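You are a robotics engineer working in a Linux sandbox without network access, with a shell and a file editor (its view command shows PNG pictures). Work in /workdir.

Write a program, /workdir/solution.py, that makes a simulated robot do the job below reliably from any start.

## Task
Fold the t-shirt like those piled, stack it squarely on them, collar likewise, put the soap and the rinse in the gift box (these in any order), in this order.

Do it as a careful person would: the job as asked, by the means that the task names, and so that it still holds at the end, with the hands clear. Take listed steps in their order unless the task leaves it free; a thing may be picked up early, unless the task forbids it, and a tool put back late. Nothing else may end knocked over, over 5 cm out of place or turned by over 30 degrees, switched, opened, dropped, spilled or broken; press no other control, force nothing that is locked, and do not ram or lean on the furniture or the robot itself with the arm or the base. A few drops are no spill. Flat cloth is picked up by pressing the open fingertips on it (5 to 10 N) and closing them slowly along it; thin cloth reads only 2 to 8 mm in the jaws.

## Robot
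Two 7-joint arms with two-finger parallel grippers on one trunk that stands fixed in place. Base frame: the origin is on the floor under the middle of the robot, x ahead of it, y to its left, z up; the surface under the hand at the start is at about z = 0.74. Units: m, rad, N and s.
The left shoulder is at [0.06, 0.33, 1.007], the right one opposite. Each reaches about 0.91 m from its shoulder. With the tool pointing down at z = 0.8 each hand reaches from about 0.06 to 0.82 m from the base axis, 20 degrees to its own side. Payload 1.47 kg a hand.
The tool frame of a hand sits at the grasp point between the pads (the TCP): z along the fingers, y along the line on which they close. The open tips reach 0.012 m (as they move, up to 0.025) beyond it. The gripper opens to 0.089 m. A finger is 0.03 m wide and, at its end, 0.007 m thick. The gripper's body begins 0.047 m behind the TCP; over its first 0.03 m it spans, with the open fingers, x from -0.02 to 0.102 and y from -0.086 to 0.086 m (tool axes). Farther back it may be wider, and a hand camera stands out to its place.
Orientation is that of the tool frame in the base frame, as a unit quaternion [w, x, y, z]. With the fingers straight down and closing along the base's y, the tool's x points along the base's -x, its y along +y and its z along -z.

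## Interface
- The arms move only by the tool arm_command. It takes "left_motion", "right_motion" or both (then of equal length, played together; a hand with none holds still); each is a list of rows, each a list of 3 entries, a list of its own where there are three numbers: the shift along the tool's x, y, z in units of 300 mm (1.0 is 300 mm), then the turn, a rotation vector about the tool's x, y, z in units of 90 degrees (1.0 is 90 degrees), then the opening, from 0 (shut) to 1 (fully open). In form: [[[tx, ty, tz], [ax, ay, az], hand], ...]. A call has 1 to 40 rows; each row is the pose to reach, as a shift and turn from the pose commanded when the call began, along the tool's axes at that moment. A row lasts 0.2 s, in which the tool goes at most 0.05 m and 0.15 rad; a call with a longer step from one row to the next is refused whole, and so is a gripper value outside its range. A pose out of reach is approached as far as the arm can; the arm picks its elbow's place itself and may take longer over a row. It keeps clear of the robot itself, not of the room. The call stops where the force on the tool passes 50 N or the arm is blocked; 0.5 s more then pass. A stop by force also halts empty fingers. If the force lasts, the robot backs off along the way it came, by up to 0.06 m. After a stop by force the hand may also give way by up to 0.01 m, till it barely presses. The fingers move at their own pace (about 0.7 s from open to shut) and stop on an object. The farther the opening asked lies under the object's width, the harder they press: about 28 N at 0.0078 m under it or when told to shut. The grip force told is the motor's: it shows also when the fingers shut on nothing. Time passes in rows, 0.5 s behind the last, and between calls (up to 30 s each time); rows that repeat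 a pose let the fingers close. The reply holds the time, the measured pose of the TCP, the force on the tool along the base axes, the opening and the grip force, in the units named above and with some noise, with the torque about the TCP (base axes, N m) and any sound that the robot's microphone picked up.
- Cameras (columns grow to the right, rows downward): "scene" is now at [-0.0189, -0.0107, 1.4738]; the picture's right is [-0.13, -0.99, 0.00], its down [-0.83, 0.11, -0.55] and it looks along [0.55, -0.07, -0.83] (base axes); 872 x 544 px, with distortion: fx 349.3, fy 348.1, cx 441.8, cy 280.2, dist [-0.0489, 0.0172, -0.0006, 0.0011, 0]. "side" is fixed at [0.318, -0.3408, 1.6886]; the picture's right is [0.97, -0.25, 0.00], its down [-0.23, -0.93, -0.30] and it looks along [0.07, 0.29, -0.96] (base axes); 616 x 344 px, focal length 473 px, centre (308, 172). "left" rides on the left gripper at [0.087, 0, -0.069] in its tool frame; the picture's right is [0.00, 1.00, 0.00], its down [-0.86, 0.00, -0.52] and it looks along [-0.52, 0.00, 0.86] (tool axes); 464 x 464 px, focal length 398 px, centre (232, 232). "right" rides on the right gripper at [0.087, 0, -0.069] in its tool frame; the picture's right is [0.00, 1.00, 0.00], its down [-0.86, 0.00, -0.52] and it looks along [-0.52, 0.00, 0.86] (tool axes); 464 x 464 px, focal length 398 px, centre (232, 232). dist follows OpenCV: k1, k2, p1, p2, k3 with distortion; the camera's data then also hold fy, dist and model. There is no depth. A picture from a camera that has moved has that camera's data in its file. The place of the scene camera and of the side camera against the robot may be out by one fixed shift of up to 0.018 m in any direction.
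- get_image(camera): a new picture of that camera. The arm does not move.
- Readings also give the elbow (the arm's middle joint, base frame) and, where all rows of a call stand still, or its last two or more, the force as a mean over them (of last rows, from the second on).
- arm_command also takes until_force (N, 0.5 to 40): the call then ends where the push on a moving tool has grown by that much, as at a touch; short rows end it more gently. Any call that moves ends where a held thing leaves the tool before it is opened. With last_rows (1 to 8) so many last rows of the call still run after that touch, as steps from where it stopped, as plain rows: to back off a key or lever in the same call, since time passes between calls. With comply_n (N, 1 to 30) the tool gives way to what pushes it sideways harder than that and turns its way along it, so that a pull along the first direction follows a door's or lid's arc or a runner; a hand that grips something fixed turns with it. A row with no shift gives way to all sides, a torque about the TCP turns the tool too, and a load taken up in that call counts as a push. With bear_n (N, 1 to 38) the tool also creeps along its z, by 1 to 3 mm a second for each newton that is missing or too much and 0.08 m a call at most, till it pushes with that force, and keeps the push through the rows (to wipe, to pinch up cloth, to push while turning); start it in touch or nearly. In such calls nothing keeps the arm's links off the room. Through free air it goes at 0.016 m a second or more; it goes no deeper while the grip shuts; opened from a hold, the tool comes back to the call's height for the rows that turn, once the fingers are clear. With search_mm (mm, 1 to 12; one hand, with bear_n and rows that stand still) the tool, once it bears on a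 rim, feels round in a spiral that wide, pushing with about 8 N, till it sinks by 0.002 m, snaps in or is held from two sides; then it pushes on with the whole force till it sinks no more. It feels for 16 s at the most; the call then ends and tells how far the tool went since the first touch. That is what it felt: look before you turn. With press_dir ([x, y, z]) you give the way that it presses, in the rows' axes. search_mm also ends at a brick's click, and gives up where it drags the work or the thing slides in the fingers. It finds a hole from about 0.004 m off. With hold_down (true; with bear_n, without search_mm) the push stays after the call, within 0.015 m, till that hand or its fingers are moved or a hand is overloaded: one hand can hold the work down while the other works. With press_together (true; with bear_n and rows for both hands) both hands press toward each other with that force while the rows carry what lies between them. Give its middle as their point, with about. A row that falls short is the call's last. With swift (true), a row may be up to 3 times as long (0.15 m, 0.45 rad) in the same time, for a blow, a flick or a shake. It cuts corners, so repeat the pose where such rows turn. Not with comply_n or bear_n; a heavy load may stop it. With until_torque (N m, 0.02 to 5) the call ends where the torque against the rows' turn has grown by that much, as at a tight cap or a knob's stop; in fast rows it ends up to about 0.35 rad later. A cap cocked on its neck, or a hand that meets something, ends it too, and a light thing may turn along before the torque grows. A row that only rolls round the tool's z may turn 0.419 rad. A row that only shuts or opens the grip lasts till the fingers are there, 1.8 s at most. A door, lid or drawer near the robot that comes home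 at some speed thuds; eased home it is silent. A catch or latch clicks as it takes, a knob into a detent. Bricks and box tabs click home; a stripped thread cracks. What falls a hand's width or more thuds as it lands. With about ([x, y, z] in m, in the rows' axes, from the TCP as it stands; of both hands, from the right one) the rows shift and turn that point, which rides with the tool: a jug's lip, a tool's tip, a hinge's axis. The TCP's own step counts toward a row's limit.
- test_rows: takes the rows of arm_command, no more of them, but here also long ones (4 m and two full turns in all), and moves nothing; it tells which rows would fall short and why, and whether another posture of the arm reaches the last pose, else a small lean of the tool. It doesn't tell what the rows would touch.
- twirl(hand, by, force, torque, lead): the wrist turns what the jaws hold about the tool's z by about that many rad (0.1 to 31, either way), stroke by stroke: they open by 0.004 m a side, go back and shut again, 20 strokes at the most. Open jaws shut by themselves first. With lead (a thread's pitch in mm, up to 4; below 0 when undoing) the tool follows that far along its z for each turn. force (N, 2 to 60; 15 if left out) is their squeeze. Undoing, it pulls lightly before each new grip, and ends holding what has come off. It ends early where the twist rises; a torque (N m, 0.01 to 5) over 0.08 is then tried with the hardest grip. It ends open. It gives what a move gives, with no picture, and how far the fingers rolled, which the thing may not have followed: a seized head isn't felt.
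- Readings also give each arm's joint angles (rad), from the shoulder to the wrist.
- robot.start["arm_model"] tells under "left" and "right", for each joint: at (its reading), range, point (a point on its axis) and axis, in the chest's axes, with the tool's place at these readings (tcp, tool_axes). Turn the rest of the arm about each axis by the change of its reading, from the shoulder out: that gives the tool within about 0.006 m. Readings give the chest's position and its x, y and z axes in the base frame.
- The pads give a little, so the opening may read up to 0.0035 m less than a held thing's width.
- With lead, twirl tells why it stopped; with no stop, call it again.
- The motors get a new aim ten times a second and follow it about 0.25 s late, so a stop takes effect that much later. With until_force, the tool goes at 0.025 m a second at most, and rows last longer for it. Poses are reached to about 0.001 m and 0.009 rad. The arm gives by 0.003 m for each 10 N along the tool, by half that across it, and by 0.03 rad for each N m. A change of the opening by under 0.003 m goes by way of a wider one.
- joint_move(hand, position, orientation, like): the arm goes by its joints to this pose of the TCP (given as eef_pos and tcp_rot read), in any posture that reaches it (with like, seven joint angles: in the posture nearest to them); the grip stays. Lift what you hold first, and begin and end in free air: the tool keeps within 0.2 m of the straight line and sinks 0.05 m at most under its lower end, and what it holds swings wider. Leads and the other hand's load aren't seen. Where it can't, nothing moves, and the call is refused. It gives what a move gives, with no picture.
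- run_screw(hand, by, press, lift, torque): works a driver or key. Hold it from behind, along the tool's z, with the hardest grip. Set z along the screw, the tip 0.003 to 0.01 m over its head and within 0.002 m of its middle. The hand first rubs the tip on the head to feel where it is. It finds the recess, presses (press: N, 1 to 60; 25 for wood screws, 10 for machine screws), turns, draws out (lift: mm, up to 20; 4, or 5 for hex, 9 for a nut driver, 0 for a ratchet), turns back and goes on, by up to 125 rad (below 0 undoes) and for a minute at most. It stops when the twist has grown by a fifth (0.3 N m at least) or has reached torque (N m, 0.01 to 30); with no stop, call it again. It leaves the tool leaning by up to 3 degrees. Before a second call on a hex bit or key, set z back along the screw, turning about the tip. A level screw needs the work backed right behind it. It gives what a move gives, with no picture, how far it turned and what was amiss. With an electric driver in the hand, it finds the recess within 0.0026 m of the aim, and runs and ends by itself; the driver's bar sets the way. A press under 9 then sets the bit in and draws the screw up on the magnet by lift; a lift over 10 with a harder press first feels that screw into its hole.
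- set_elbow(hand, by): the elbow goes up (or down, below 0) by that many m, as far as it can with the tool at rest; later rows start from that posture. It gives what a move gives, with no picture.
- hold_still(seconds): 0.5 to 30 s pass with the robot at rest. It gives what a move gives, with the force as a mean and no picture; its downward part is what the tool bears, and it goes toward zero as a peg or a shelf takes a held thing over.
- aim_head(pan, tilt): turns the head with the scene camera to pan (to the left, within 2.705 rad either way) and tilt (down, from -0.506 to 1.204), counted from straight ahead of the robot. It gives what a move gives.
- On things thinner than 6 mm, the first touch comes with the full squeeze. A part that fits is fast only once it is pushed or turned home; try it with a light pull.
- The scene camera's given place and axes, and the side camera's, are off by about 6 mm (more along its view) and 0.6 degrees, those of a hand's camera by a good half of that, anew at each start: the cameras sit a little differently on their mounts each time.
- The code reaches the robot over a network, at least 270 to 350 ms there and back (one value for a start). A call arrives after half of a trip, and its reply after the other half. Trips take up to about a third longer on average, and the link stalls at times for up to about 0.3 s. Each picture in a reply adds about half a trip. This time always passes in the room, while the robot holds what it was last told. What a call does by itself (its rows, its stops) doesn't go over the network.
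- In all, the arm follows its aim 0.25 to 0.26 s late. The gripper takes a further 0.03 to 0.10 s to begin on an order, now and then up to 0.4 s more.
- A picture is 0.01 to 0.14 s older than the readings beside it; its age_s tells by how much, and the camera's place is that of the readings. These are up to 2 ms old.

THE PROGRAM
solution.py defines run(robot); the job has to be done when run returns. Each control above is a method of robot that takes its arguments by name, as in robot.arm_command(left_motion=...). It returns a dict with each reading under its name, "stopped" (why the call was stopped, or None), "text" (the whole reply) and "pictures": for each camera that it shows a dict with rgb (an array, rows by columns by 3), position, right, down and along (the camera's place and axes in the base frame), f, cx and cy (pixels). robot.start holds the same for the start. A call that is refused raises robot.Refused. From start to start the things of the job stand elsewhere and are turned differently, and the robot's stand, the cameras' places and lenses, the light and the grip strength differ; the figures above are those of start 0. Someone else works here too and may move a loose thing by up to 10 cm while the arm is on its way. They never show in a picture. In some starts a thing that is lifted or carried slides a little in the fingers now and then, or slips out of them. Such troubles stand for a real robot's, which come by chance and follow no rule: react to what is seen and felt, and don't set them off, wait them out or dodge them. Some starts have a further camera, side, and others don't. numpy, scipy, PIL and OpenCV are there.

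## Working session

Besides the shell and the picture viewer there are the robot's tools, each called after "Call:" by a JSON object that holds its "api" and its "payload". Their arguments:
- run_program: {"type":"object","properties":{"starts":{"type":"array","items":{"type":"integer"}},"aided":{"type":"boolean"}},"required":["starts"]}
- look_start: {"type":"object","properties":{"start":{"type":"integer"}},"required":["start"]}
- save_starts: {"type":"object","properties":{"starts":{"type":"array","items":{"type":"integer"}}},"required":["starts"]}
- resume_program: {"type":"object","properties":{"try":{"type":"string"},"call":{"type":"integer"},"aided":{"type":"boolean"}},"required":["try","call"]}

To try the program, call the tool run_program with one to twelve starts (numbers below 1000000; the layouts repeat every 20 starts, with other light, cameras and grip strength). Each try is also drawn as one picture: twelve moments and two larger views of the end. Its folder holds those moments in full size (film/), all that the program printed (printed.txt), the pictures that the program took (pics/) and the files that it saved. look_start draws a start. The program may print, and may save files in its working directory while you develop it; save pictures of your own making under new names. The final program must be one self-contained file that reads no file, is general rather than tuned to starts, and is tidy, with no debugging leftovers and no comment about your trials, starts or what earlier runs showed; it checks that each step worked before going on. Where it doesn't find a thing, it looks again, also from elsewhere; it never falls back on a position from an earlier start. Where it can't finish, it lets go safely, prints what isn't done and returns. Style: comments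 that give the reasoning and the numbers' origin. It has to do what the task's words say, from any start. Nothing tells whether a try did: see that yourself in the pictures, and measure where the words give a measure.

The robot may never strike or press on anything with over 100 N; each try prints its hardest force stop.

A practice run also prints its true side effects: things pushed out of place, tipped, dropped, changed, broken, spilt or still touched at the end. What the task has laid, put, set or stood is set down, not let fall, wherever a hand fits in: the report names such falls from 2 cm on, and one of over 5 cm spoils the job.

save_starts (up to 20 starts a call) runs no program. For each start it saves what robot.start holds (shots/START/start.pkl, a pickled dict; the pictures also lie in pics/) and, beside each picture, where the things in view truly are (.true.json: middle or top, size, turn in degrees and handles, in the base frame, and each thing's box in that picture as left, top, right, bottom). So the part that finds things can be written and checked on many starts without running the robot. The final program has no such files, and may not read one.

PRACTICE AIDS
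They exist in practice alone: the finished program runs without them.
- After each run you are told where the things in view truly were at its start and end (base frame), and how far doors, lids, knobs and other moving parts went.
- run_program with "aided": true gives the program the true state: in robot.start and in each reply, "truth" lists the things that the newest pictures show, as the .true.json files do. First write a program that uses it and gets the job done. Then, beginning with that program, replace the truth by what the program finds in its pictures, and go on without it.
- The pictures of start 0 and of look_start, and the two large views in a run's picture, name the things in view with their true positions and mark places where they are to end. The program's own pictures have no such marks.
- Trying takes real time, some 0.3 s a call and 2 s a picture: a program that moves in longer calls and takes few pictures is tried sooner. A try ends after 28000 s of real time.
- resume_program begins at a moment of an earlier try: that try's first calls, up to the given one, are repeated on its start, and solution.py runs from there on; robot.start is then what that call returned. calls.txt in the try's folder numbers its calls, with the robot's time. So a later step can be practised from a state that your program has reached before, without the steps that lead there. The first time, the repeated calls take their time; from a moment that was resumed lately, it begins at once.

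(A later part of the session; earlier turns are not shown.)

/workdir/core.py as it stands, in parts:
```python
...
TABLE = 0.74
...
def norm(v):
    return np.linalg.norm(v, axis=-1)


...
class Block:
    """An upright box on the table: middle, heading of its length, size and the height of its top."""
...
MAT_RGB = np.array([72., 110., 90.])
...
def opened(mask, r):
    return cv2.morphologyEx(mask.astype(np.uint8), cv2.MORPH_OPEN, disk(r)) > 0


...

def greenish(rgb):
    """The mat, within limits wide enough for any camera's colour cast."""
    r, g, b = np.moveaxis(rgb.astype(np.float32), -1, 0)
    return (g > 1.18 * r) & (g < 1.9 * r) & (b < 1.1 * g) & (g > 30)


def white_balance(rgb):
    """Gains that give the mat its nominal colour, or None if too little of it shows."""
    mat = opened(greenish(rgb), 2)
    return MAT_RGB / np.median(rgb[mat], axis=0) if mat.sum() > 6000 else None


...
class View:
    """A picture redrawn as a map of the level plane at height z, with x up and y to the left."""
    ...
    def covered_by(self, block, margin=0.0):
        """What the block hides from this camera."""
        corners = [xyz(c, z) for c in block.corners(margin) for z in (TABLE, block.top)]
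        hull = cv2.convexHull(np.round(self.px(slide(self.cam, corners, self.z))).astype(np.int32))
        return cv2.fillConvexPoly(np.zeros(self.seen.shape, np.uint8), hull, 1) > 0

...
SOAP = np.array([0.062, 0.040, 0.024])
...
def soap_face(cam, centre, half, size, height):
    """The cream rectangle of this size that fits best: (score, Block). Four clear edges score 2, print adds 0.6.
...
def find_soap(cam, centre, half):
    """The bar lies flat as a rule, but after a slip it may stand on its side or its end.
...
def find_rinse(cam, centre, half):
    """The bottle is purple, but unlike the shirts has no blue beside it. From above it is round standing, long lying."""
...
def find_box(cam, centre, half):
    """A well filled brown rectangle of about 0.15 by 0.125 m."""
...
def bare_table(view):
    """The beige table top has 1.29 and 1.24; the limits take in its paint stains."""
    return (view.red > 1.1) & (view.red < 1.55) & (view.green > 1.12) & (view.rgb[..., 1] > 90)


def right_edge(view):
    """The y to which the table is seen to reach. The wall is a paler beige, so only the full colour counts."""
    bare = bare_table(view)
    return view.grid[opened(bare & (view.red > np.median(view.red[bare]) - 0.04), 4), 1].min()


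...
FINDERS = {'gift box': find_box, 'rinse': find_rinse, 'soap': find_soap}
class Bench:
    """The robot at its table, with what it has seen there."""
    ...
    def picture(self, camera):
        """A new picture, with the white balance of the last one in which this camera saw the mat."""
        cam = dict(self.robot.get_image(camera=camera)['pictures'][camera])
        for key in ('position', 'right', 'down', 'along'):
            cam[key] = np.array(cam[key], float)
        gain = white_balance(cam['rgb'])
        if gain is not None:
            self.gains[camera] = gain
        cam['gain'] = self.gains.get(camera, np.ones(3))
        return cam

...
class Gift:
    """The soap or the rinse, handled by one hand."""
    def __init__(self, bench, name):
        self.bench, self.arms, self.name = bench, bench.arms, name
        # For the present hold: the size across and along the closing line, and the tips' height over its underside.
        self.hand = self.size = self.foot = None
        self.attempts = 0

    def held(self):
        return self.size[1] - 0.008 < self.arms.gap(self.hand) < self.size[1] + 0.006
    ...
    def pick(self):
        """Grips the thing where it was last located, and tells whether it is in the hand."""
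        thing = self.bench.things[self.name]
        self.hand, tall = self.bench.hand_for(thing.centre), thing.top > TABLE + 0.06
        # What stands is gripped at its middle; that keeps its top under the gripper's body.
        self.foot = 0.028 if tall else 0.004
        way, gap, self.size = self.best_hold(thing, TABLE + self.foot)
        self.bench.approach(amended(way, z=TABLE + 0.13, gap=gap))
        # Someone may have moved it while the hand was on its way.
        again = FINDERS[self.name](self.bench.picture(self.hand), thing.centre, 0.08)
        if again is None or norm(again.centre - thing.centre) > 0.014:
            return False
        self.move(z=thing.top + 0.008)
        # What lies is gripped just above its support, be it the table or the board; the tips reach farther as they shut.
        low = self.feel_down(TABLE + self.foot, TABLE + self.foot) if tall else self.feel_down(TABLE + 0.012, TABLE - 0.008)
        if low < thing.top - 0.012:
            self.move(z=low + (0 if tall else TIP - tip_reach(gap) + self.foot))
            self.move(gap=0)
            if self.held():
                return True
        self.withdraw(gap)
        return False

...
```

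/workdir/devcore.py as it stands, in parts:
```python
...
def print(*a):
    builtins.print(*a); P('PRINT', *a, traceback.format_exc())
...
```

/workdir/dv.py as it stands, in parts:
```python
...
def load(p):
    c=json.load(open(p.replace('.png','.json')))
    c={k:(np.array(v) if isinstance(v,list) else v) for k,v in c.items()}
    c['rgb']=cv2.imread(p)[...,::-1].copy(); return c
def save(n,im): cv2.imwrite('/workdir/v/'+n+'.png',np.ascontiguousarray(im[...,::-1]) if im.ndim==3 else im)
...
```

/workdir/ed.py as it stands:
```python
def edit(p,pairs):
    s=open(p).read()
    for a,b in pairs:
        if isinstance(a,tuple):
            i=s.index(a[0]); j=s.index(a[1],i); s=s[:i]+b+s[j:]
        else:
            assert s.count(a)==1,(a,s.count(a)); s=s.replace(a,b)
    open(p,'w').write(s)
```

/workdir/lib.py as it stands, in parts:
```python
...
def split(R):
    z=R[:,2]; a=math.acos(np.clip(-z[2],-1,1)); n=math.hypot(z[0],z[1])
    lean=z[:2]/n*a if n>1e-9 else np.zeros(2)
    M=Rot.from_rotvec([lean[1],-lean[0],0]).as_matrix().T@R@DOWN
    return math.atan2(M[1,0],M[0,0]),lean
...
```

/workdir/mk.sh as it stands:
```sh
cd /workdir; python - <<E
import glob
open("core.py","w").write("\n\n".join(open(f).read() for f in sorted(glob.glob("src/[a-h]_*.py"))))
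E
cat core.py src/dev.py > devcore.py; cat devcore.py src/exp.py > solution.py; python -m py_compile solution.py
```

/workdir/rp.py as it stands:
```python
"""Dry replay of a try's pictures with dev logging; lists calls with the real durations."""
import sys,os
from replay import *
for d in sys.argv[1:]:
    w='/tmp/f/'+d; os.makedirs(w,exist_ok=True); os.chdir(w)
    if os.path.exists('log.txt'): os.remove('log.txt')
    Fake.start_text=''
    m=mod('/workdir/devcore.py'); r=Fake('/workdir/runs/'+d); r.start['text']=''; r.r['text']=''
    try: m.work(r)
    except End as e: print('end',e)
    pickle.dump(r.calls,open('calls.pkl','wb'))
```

```bash
cd /workdir; (timeout 400 python rp.py 042_start594 > /tmp/rp594.txt 2>&1 &) ; grep -n "" runs/042_start594/calls.txt | sed -n '212,300p' | awk '{printf "%s %s %s; ", $1, $2, substr($4,1,3)}' | sed -E 's/[0-9]+://g'
```

```text
212 482.1 get; 213 484.0 arm; 214 484.3 get; 215 486.7 arm; 216 487.0 get; 217 493.8 arm; 218 494.2 get; 219 498.3 arm; 220 500.4 joi; 221 502.6 arm; 222 503.0 get; 223 504.9 arm; 224 505.2 get; 225 507.6 arm; 226 508.0 get; 227 514.6 arm; 228 514.9 get; 229 518.8 arm; 230 519.2 get; 231 521.0 arm; 232 521.3 get; 233 523.6 arm; 234 523.9 get; 235 529.6 arm; 236 532.5 joi; 237 535.1 arm; 238 535.4 get; 239 536.9 arm; 240 540.6 arm; 241 542.4 arm; 242 543.8 arm; 243 547.3 arm; 244 547.6 get; 245 552.0 arm; 246 553.2 arm; 247 554.9 arm; 248 556.9 arm; 249 557.2 get; 250 558.4 arm; 251 558.8 get; 252 560.6 arm; 253 560.9 get; 254 567.0 arm; 255 567.3 get; 256 571.9 arm; 257 572.2 get; 258 574.2 arm; 259 574.5 get; 260 576.4 arm; 261 576.7 get; 262 582.8 arm; 263 584.9 joi; 264 587.3 arm; 265 587.6 get; 266 591.5 arm; 267 591.8 get; 268 593.8 arm; 269 594.1 get; 270 595.9 arm; 271 596.2 get; 272 602.5 arm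; 273 602.9 get; 274 606.8 arm; 275 607.2 get; 276 609.1 arm; 277 609.4 get; 278 611.4 arm; 279 611.8 get; 280 617.2 arm; 281 617.5 get; 282 622.4 arm; 283 622.6 get; 284 624.6 arm; 285 625.0 get; 286 626.8 arm; 287 627.1 get; 288 633.8 arm; 289 636.6 joi; 290 638.8 arm; 291 639.2 get; 292 643.3 arm; 293 643.6 get; 294 644.8 arm; 295 645.2 get; 296 647.7 arm; 297 648.1 get; 298 654.1 arm; 299 654.4 get; 300 659.0 arm; 
```

```bash
cd /workdir; python - <<'E'
from ed import edit
import glob
for f in glob.glob('src/[a-h]_*.py'):
    t=open(f).read()
    if 'def greenish' in t:
        edit(f,[('''def greenish(rgb):
    """The mat, within limits wide enough for any camera's colour cast."""
    r, g, b = np.moveaxis(rgb.astype(np.float32), -1, 0)
    return (g > 1.18 * r) &''','''def greenish(rgb, least=1.18):
    """The mat, within wide limits for the camera's colour cast; its green over red is at least as given."""
    r, g, b = np.moveaxis(rgb.astype(np.float32), -1, 0)
    return (g > least * r) &'''),
('''def white_balance(rgb):
    """Gains that give the mat its nominal colour, or None if too little of it shows."""
    mat = opened(greenish(rgb), 2)
    return MAT_RGB / np.median(rgb[mat], axis=0) if mat.sum() > 6000 else None
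''','''def white_balance(rgb, last):
    """Gains that give the mat its nominal colour, or the camera's last ones if too little of it shows.

    A warm cast leaves the mat hardly greener than red, while a cool one makes even grey that green. So the limit is
    lowered only for a camera that has not seen the mat yet, or has seen it that red."""
    limits = (1.18, 1.04, 0.96) if last is None else (min(1.18, 0.9 * (MAT_RGB[1] / last[1]) / (MAT_RGB[0] / last[0])),)
    for least in limits:
        mat = opened(greenish(rgb, least), 2)
        if mat.sum() > 6000:
            return MAT_RGB / np.median(rgb[mat], axis=0)
    return last
''')])
    if "gain = white_balance(cam['rgb'])" in t:
        edit(f,[('''        gain = white_balance(cam['rgb'])
        if gain is not None:
            self.gains[camera] = gain
        cam['gain'] = self.gains.get(camera, np.ones(3))
''','''        gain = self.gains[camera] = white_balance(cam['rgb'], self.gains.get(camera))
        cam['gain'] = np.ones(3) if gain is None else gain
''')])
E
cat /tmp/rp594.txt; grep -vE "travel|^   >" /tmp/f/042_start594/log.txt | sed -E 's/ l:\[.*r:\[/ r:[/; s/ e=.*//' | cut -c1-170 | awk '/^stacked/{f=1} f' | head -60; sed -n 662,690p core.py; grep -rn "white_balance" *.py | grep -v "^core\|^devcore\|^final\|^solution" | head -5
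```

```text
end picture left vs ['/workdir/runs/042_start594/pics/104_scene.png']
        steps = np.tanh(np.array([cv2.filter2D(light, -1, kernel) for kernel in inner - outer]) / 0.4)
        ink = cv2.filter2D(strokes, -1, zone(local, 0, [0.018, 0.012]) - 2 * inner.mean(0)) * (size[1] > 0.03)
        # The edge of the picture or of a finger is no edge of the soap.
        unseen = cv2.filter2D(np.float32(~view.seen), -1, outer.mean(0))
        score = (steps.min(0) + steps.mean(0) + 12 * np.minimum(ink, 0.05)
                 - cv2.filter2D(flaws, -1, zone(local, 0, ends - 0.002)) - 12 * np.maximum(unseen - 0.02, 0))
        found.append((score.max(), score.argmax(), angle))
    score, at, angle = max(found)
    return score, Block(view.grid.reshape(-1, 2)[at], angle, size, view.z)


def find_soap(cam, centre, half):
    """The bar lies flat as a rule, but after a slip it may stand on its side or its end.

    Corners of other pale things score up to about 1; from 1.8 on there is no doubt."""
    score, soap = 1.15, None
    for up in (2, 1, 0):
        if score < 1.8:
            match = soap_face(cam, centre, half, np.delete(SOAP, up), SOAP[up])
            score, soap = match if match[0] > score else (score, soap)
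    return soap


def find_rinse(cam, centre, half):
    """The bottle is purple, but unlike the shirts has no blue beside it. From above it is round standing, long lying."""
    view = View(cam, centre, half, TABLE + 0.03, 0.001 if half < 0.2 else 0.002)
    mm = 0.001 / view.res
    blue = opened(view.seen & (view.red < 0.6) & (view.green < 0.95) & (view.green > view.red), 2 * mm)
    purple = opened((view.green < 0.8) & (view.red - view.green > 0.1) & (view.red < 1.15) & (view.rgb[..., 2] > 30), 1)
data.py:9:    cam=dv.load(f); cam['gain']=white_balance(cam['rgb']); v=View(cam,[0.45,0.03]); parts=[p for p in blobs(opened(v.dyed(),1)) if p.sum()*v.res**2>0.004]
fake.py:32:    cam=pickle.load(open(f,'rb'))[0]; g=white_balance(cam['rgb']); cam['gain']=g if g is not None else cam_of.g; cam_of.g=cam['gain']; return cam
sv.py:11:        g=white_balance(c['rgb'])
t13.py:17:    cam=load(best[1].replace('.json','.png')); g=white_balance(cam['rgb'])
t13.py:21:            gg=white_balance(cv2.imread(f)[...,::-1]); g=gg if gg is not None else g
```

```bash
cd /workdir; python - <<'E'
from PIL import Image, ImageDraw
import glob
s=Image.new('RGB',(1600,1200))
b=[f for f in sorted(glob.glob('runs/042_start594/pics/*.png')) if 247<=int(f.split('/')[-1][:3])<=316]
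b=b[:16]+b[-4:]
for i,f in enumerate(b):
    im=Image.open(f).convert('RGB'); im.thumbnail((320,300)); ImageDraw.Draw(im).text((3,3),f[22:],fill=(255,255,0)); s.paste(im,(i%5*320,i//5*300))
s.save('v/a.png')
E
```

```text
(no output)
```

View /workdir/v/a.png

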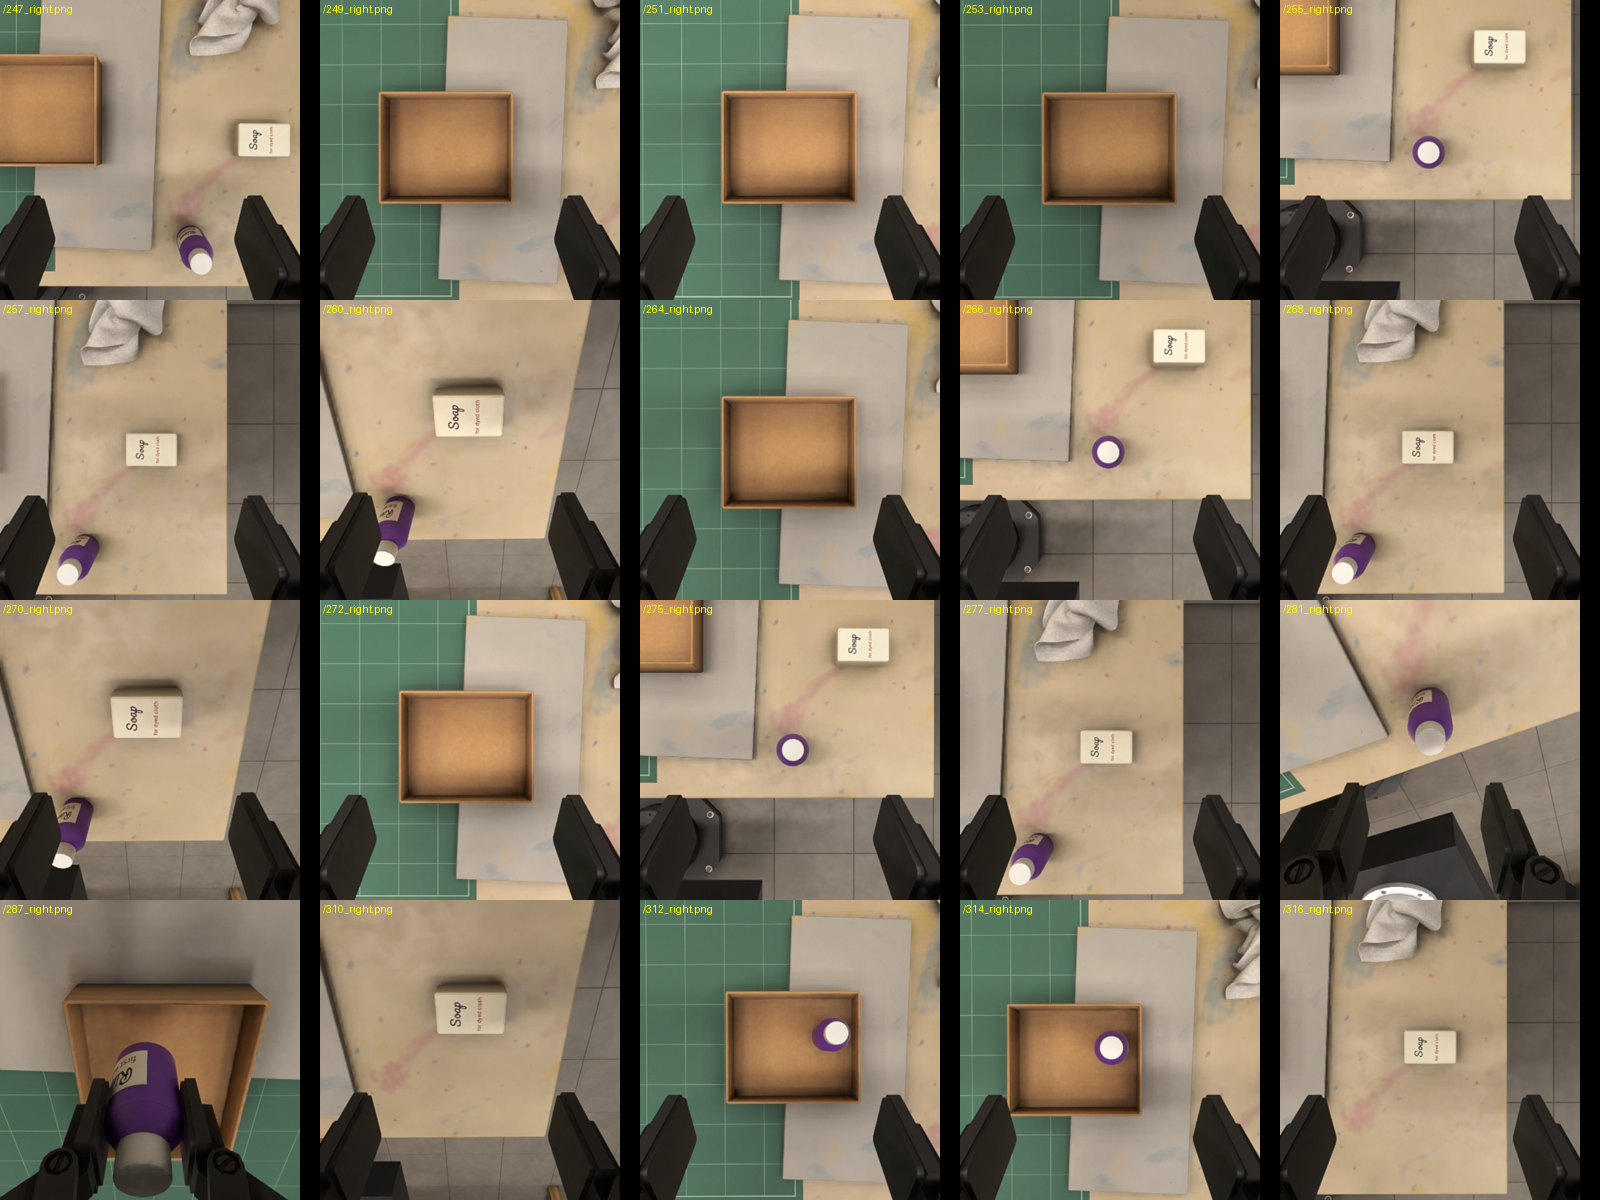

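```bash
cd /workdir; sh mk.sh; cat > /tmp/t.py <<'E'
import sys; sys.path.insert(0,'/workdir')
import numpy as np, glob, dv, core, final_v4
from core import *
def cams(d, lo=1, hi=999):
    g={}
    for f in sorted(glob.glob(f'/workdir/runs/{d}/pics/*.png')):
        n,c=f.split('/')[-1][:-4].split('_')
        if int(n)==0 or int(n)>hi: continue
        cam=dv.load(f); g[c]=white_balance(cam['rgb'],g.get(c)); cam['gain']=np.ones(3) if g[c] is None else g[c]
        if int(n)>=lo: yield int(n),c,cam
Block.__repr__ = lambda s: f'Block({np.round(s.centre,3).tolist()},{math.degrees(s.angle):.0f},{np.round(s.size,3).tolist()})'
if __name__=='__main__':
  for n,c,cam in cams('042_start596'):
    if c=='right':
        print(n, cam['gain'].round(2), find_box(cam,np.array([0.55,-0.3]),0.33), find_soap(cam,np.array([0.55,-0.3]),0.33), find_rinse(cam,np.array([0.55,-0.3]),0.33))
        v=View(cam,(0.55,-0.35),0.35); print('   table', bare_table(v).mean().round(2), right_edge(v).round(3))
  at=np.array([0.486,-0.592])
  for n,c,cam in cams('042_start594',255,312):
    if n in (257,260,270,310):
        print(n, cam['gain'].round(2), [(round(s,2),b) for up in (2,1,0) for s,b in [soap_face(cam,at,0.08,np.delete(SOAP,up),SOAP[up])]])
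        v=View(cam,at,0.08,TABLE+0.03,0.001); m=v.covered_by(Block(at,math.pi/2,(0.05,0.03),0.77)); print('   ',np.median(v.red[m]),np.median(v.green[m]),np.median(v.rgb[m],0))
E
python /tmp/t.py
```

```text
18 [0.95 1.25 1.41] Block([0.513, -0.335],2,[0.147, 0.121]) Block([0.704, -0.364],138,[0.062, 0.04]) Block([0.687, -0.208],90,[0.088, 0.036])
   table 0.25 -0.632
21 [0.84 1.11 1.23] None None Block([0.69, -0.204],90,[0.088, 0.036])
   table 0.07 -0.334
28 [0.85 1.13 1.25] Block([0.516, -0.338],2,[0.15, 0.125]) Block([0.704, -0.366],138,[0.062, 0.04]) Block([0.69, -0.212],90,[0.088, 0.036])
   table 0.32 -0.634
31 [0.85 1.12 1.25] Block([0.512, -0.329],1,[0.148, 0.129]) None Block([0.684, -0.204],90,[0.088, 0.036])
   table 0.09 -0.482
257 [0.94 1.04 1.05] [(np.float32(1.53), Block([0.485, -0.589],89,[0.062, 0.04])), (np.float32(0.54), Block([0.487, -0.59],65,[0.062, 0.024])), (np.float32(0.76), Block([0.485, -0.597],148,[0.04, 0.024]))]
    1.0983179 1.1382016 [214.46042 222.16667 193.80087]
260 [0.94 1.04 1.05] [(np.float32(1.1), Block([0.486, -0.589],83,[0.062, 0.04])), (np.float32(0.36), Block([0.482, -0.575],162,[0.062, 0.024])), (np.float32(0.66), Block([0.419, -0.512],89,[0.04, 0.024]))]
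    1.1296959 1.1521442 [212.20494 215.84904 186.27907]
270 [0.84 0.92 0.94] [(np.float32(1.01), Block([0.487, -0.59],86,[0.062, 0.04])), (np.float32(0.35), Block([0.482, -0.576],162,[0.062, 0.024])), (np.float32(0.55), Block([0.504, -0.586],113,[0.04, 0.024]))]
    1.1304483 1.1459244 [176.17206 177.62343 155.03174]
310 [0.82 0.91 0.92] [(np.float32(1.09), Block([0.487, -0.589],86,[0.062, 0.04])), (np.float32(0.36), Block([0.481, -0.575],162,[0.062, 0.024])), (np.float32(0.56), Block([0.502, -0.596],148,[0.04, 0.024]))]
    1.132688 1.1526176 [156.27272 158.23865 136.47261]
```

```bash
cd /workdir; python - <<'E'
from ed import edit
edit('src/f_gifts.py',[
('''        self.attempts = 0

    def held''','''        self.attempts, self.doubted_at = 0, None

    def held'''),
('''        # Someone may have moved it while the hand was on its way.
        again = FINDERS[self.name](self.bench.picture(self.hand), thing.centre, 0.08)
        if again is None or norm(again.centre - thing.centre) > 0.014:
            return False
''','''        # Someone may have moved it while the hand was on its way. But the hand's shade can hide it too, so the doubt is
        # dropped once a look from above has found it at the same place again.
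        again = FINDERS[self.name](self.bench.picture(self.hand), thing.centre, 0.08)
        cleared = self.doubted_at is not None and norm(self.doubted_at - thing.centre) < 0.01
        if not cleared and (again is None or norm(again.centre - thing.centre) > 0.014):
            self.doubted_at = thing.centre.copy()
            return False
        self.doubted_at = None
''')])
E
sh mk.sh; cp core.py solution.py; cp core.py final_v5.py; awk 'length>130' core.py; diff final_v4.py solution.py | grep -c '^[<>]'
cat > /tmp/w.py <<'E'
import sys; sys.path.insert(0,'/workdir')
import numpy as np, glob, cv2, solution as new, final_v4 as old
from multiprocessing import Pool
def one(d):
    a,b,worst={},{},(0,'')
    for f in sorted(glob.glob(d+'/pics/*.png')):
        n,c=f.split('/')[-1][:-4].split('_')
        if int(n)==0: continue
        rgb=cv2.imread(f)[...,::-1]
        g=old.white_balance(rgb); a[c]=a.get(c) if g is None else g
        b[c]=new.white_balance(rgb,b.get(c))
        x,y=[np.ones(3) if t[c] is None else t[c] for t in (a,b)]
        worst=max(worst,(float(np.abs(x/x[2]/(y/y[2])-1).max().round(3)),f[-14:]))
    return d[-12:],worst
ds=[d for r in ('042','038','037','032','028') for d in glob.glob(f'/workdir/runs/{r}_*')]
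with Pool(4) as p: print(len(ds), sorted(p.map(one,ds),key=lambda t:t[1])[-6:])
E
timeout 80 python /tmp/w.py
cat > /tmp/p.py <<'E'
import sys; sys.path.insert(0,'/workdir')
import numpy as np, solution as m
from unittest.mock import MagicMock
b=MagicMock(); t=m.Block(np.array([0.486,-0.59]),1.5,(0.062,0.04),0.77); b.things={'soap':t}; b.hand_for=m.Bench.hand_for
b.blocks=lambda *a:[m.Block(np.array([0.52,-0.32]),0,(0.15,0.125),0.78)]
b.arms.tip=lambda h:np.array([0.486,-0.59,0.745]); b.arms.gap=lambda h:0.039
m.FINDERS['soap']=lambda *a:None
g=m.Gift(b,'soap'); print([g.pick() for _ in range(3)])
E
python /tmp/p.py; md5sum solution.py
```

```text
37
60 [('038_start572', (0.013, '/199_right.png')), ('032_start525', (0.013, 's/133_left.png')), ('042_start594', (0.013, 's/170_left.png')), ('032_start538', (0.014, 's/092_left.png')), ('038_start577', (0.017, '/211_right.png')), ('042_start596', (0.484, '/018_right.png'))]
[False, True, False]
caf14378e076237fd347a241bbebc3c5  solution.py
```

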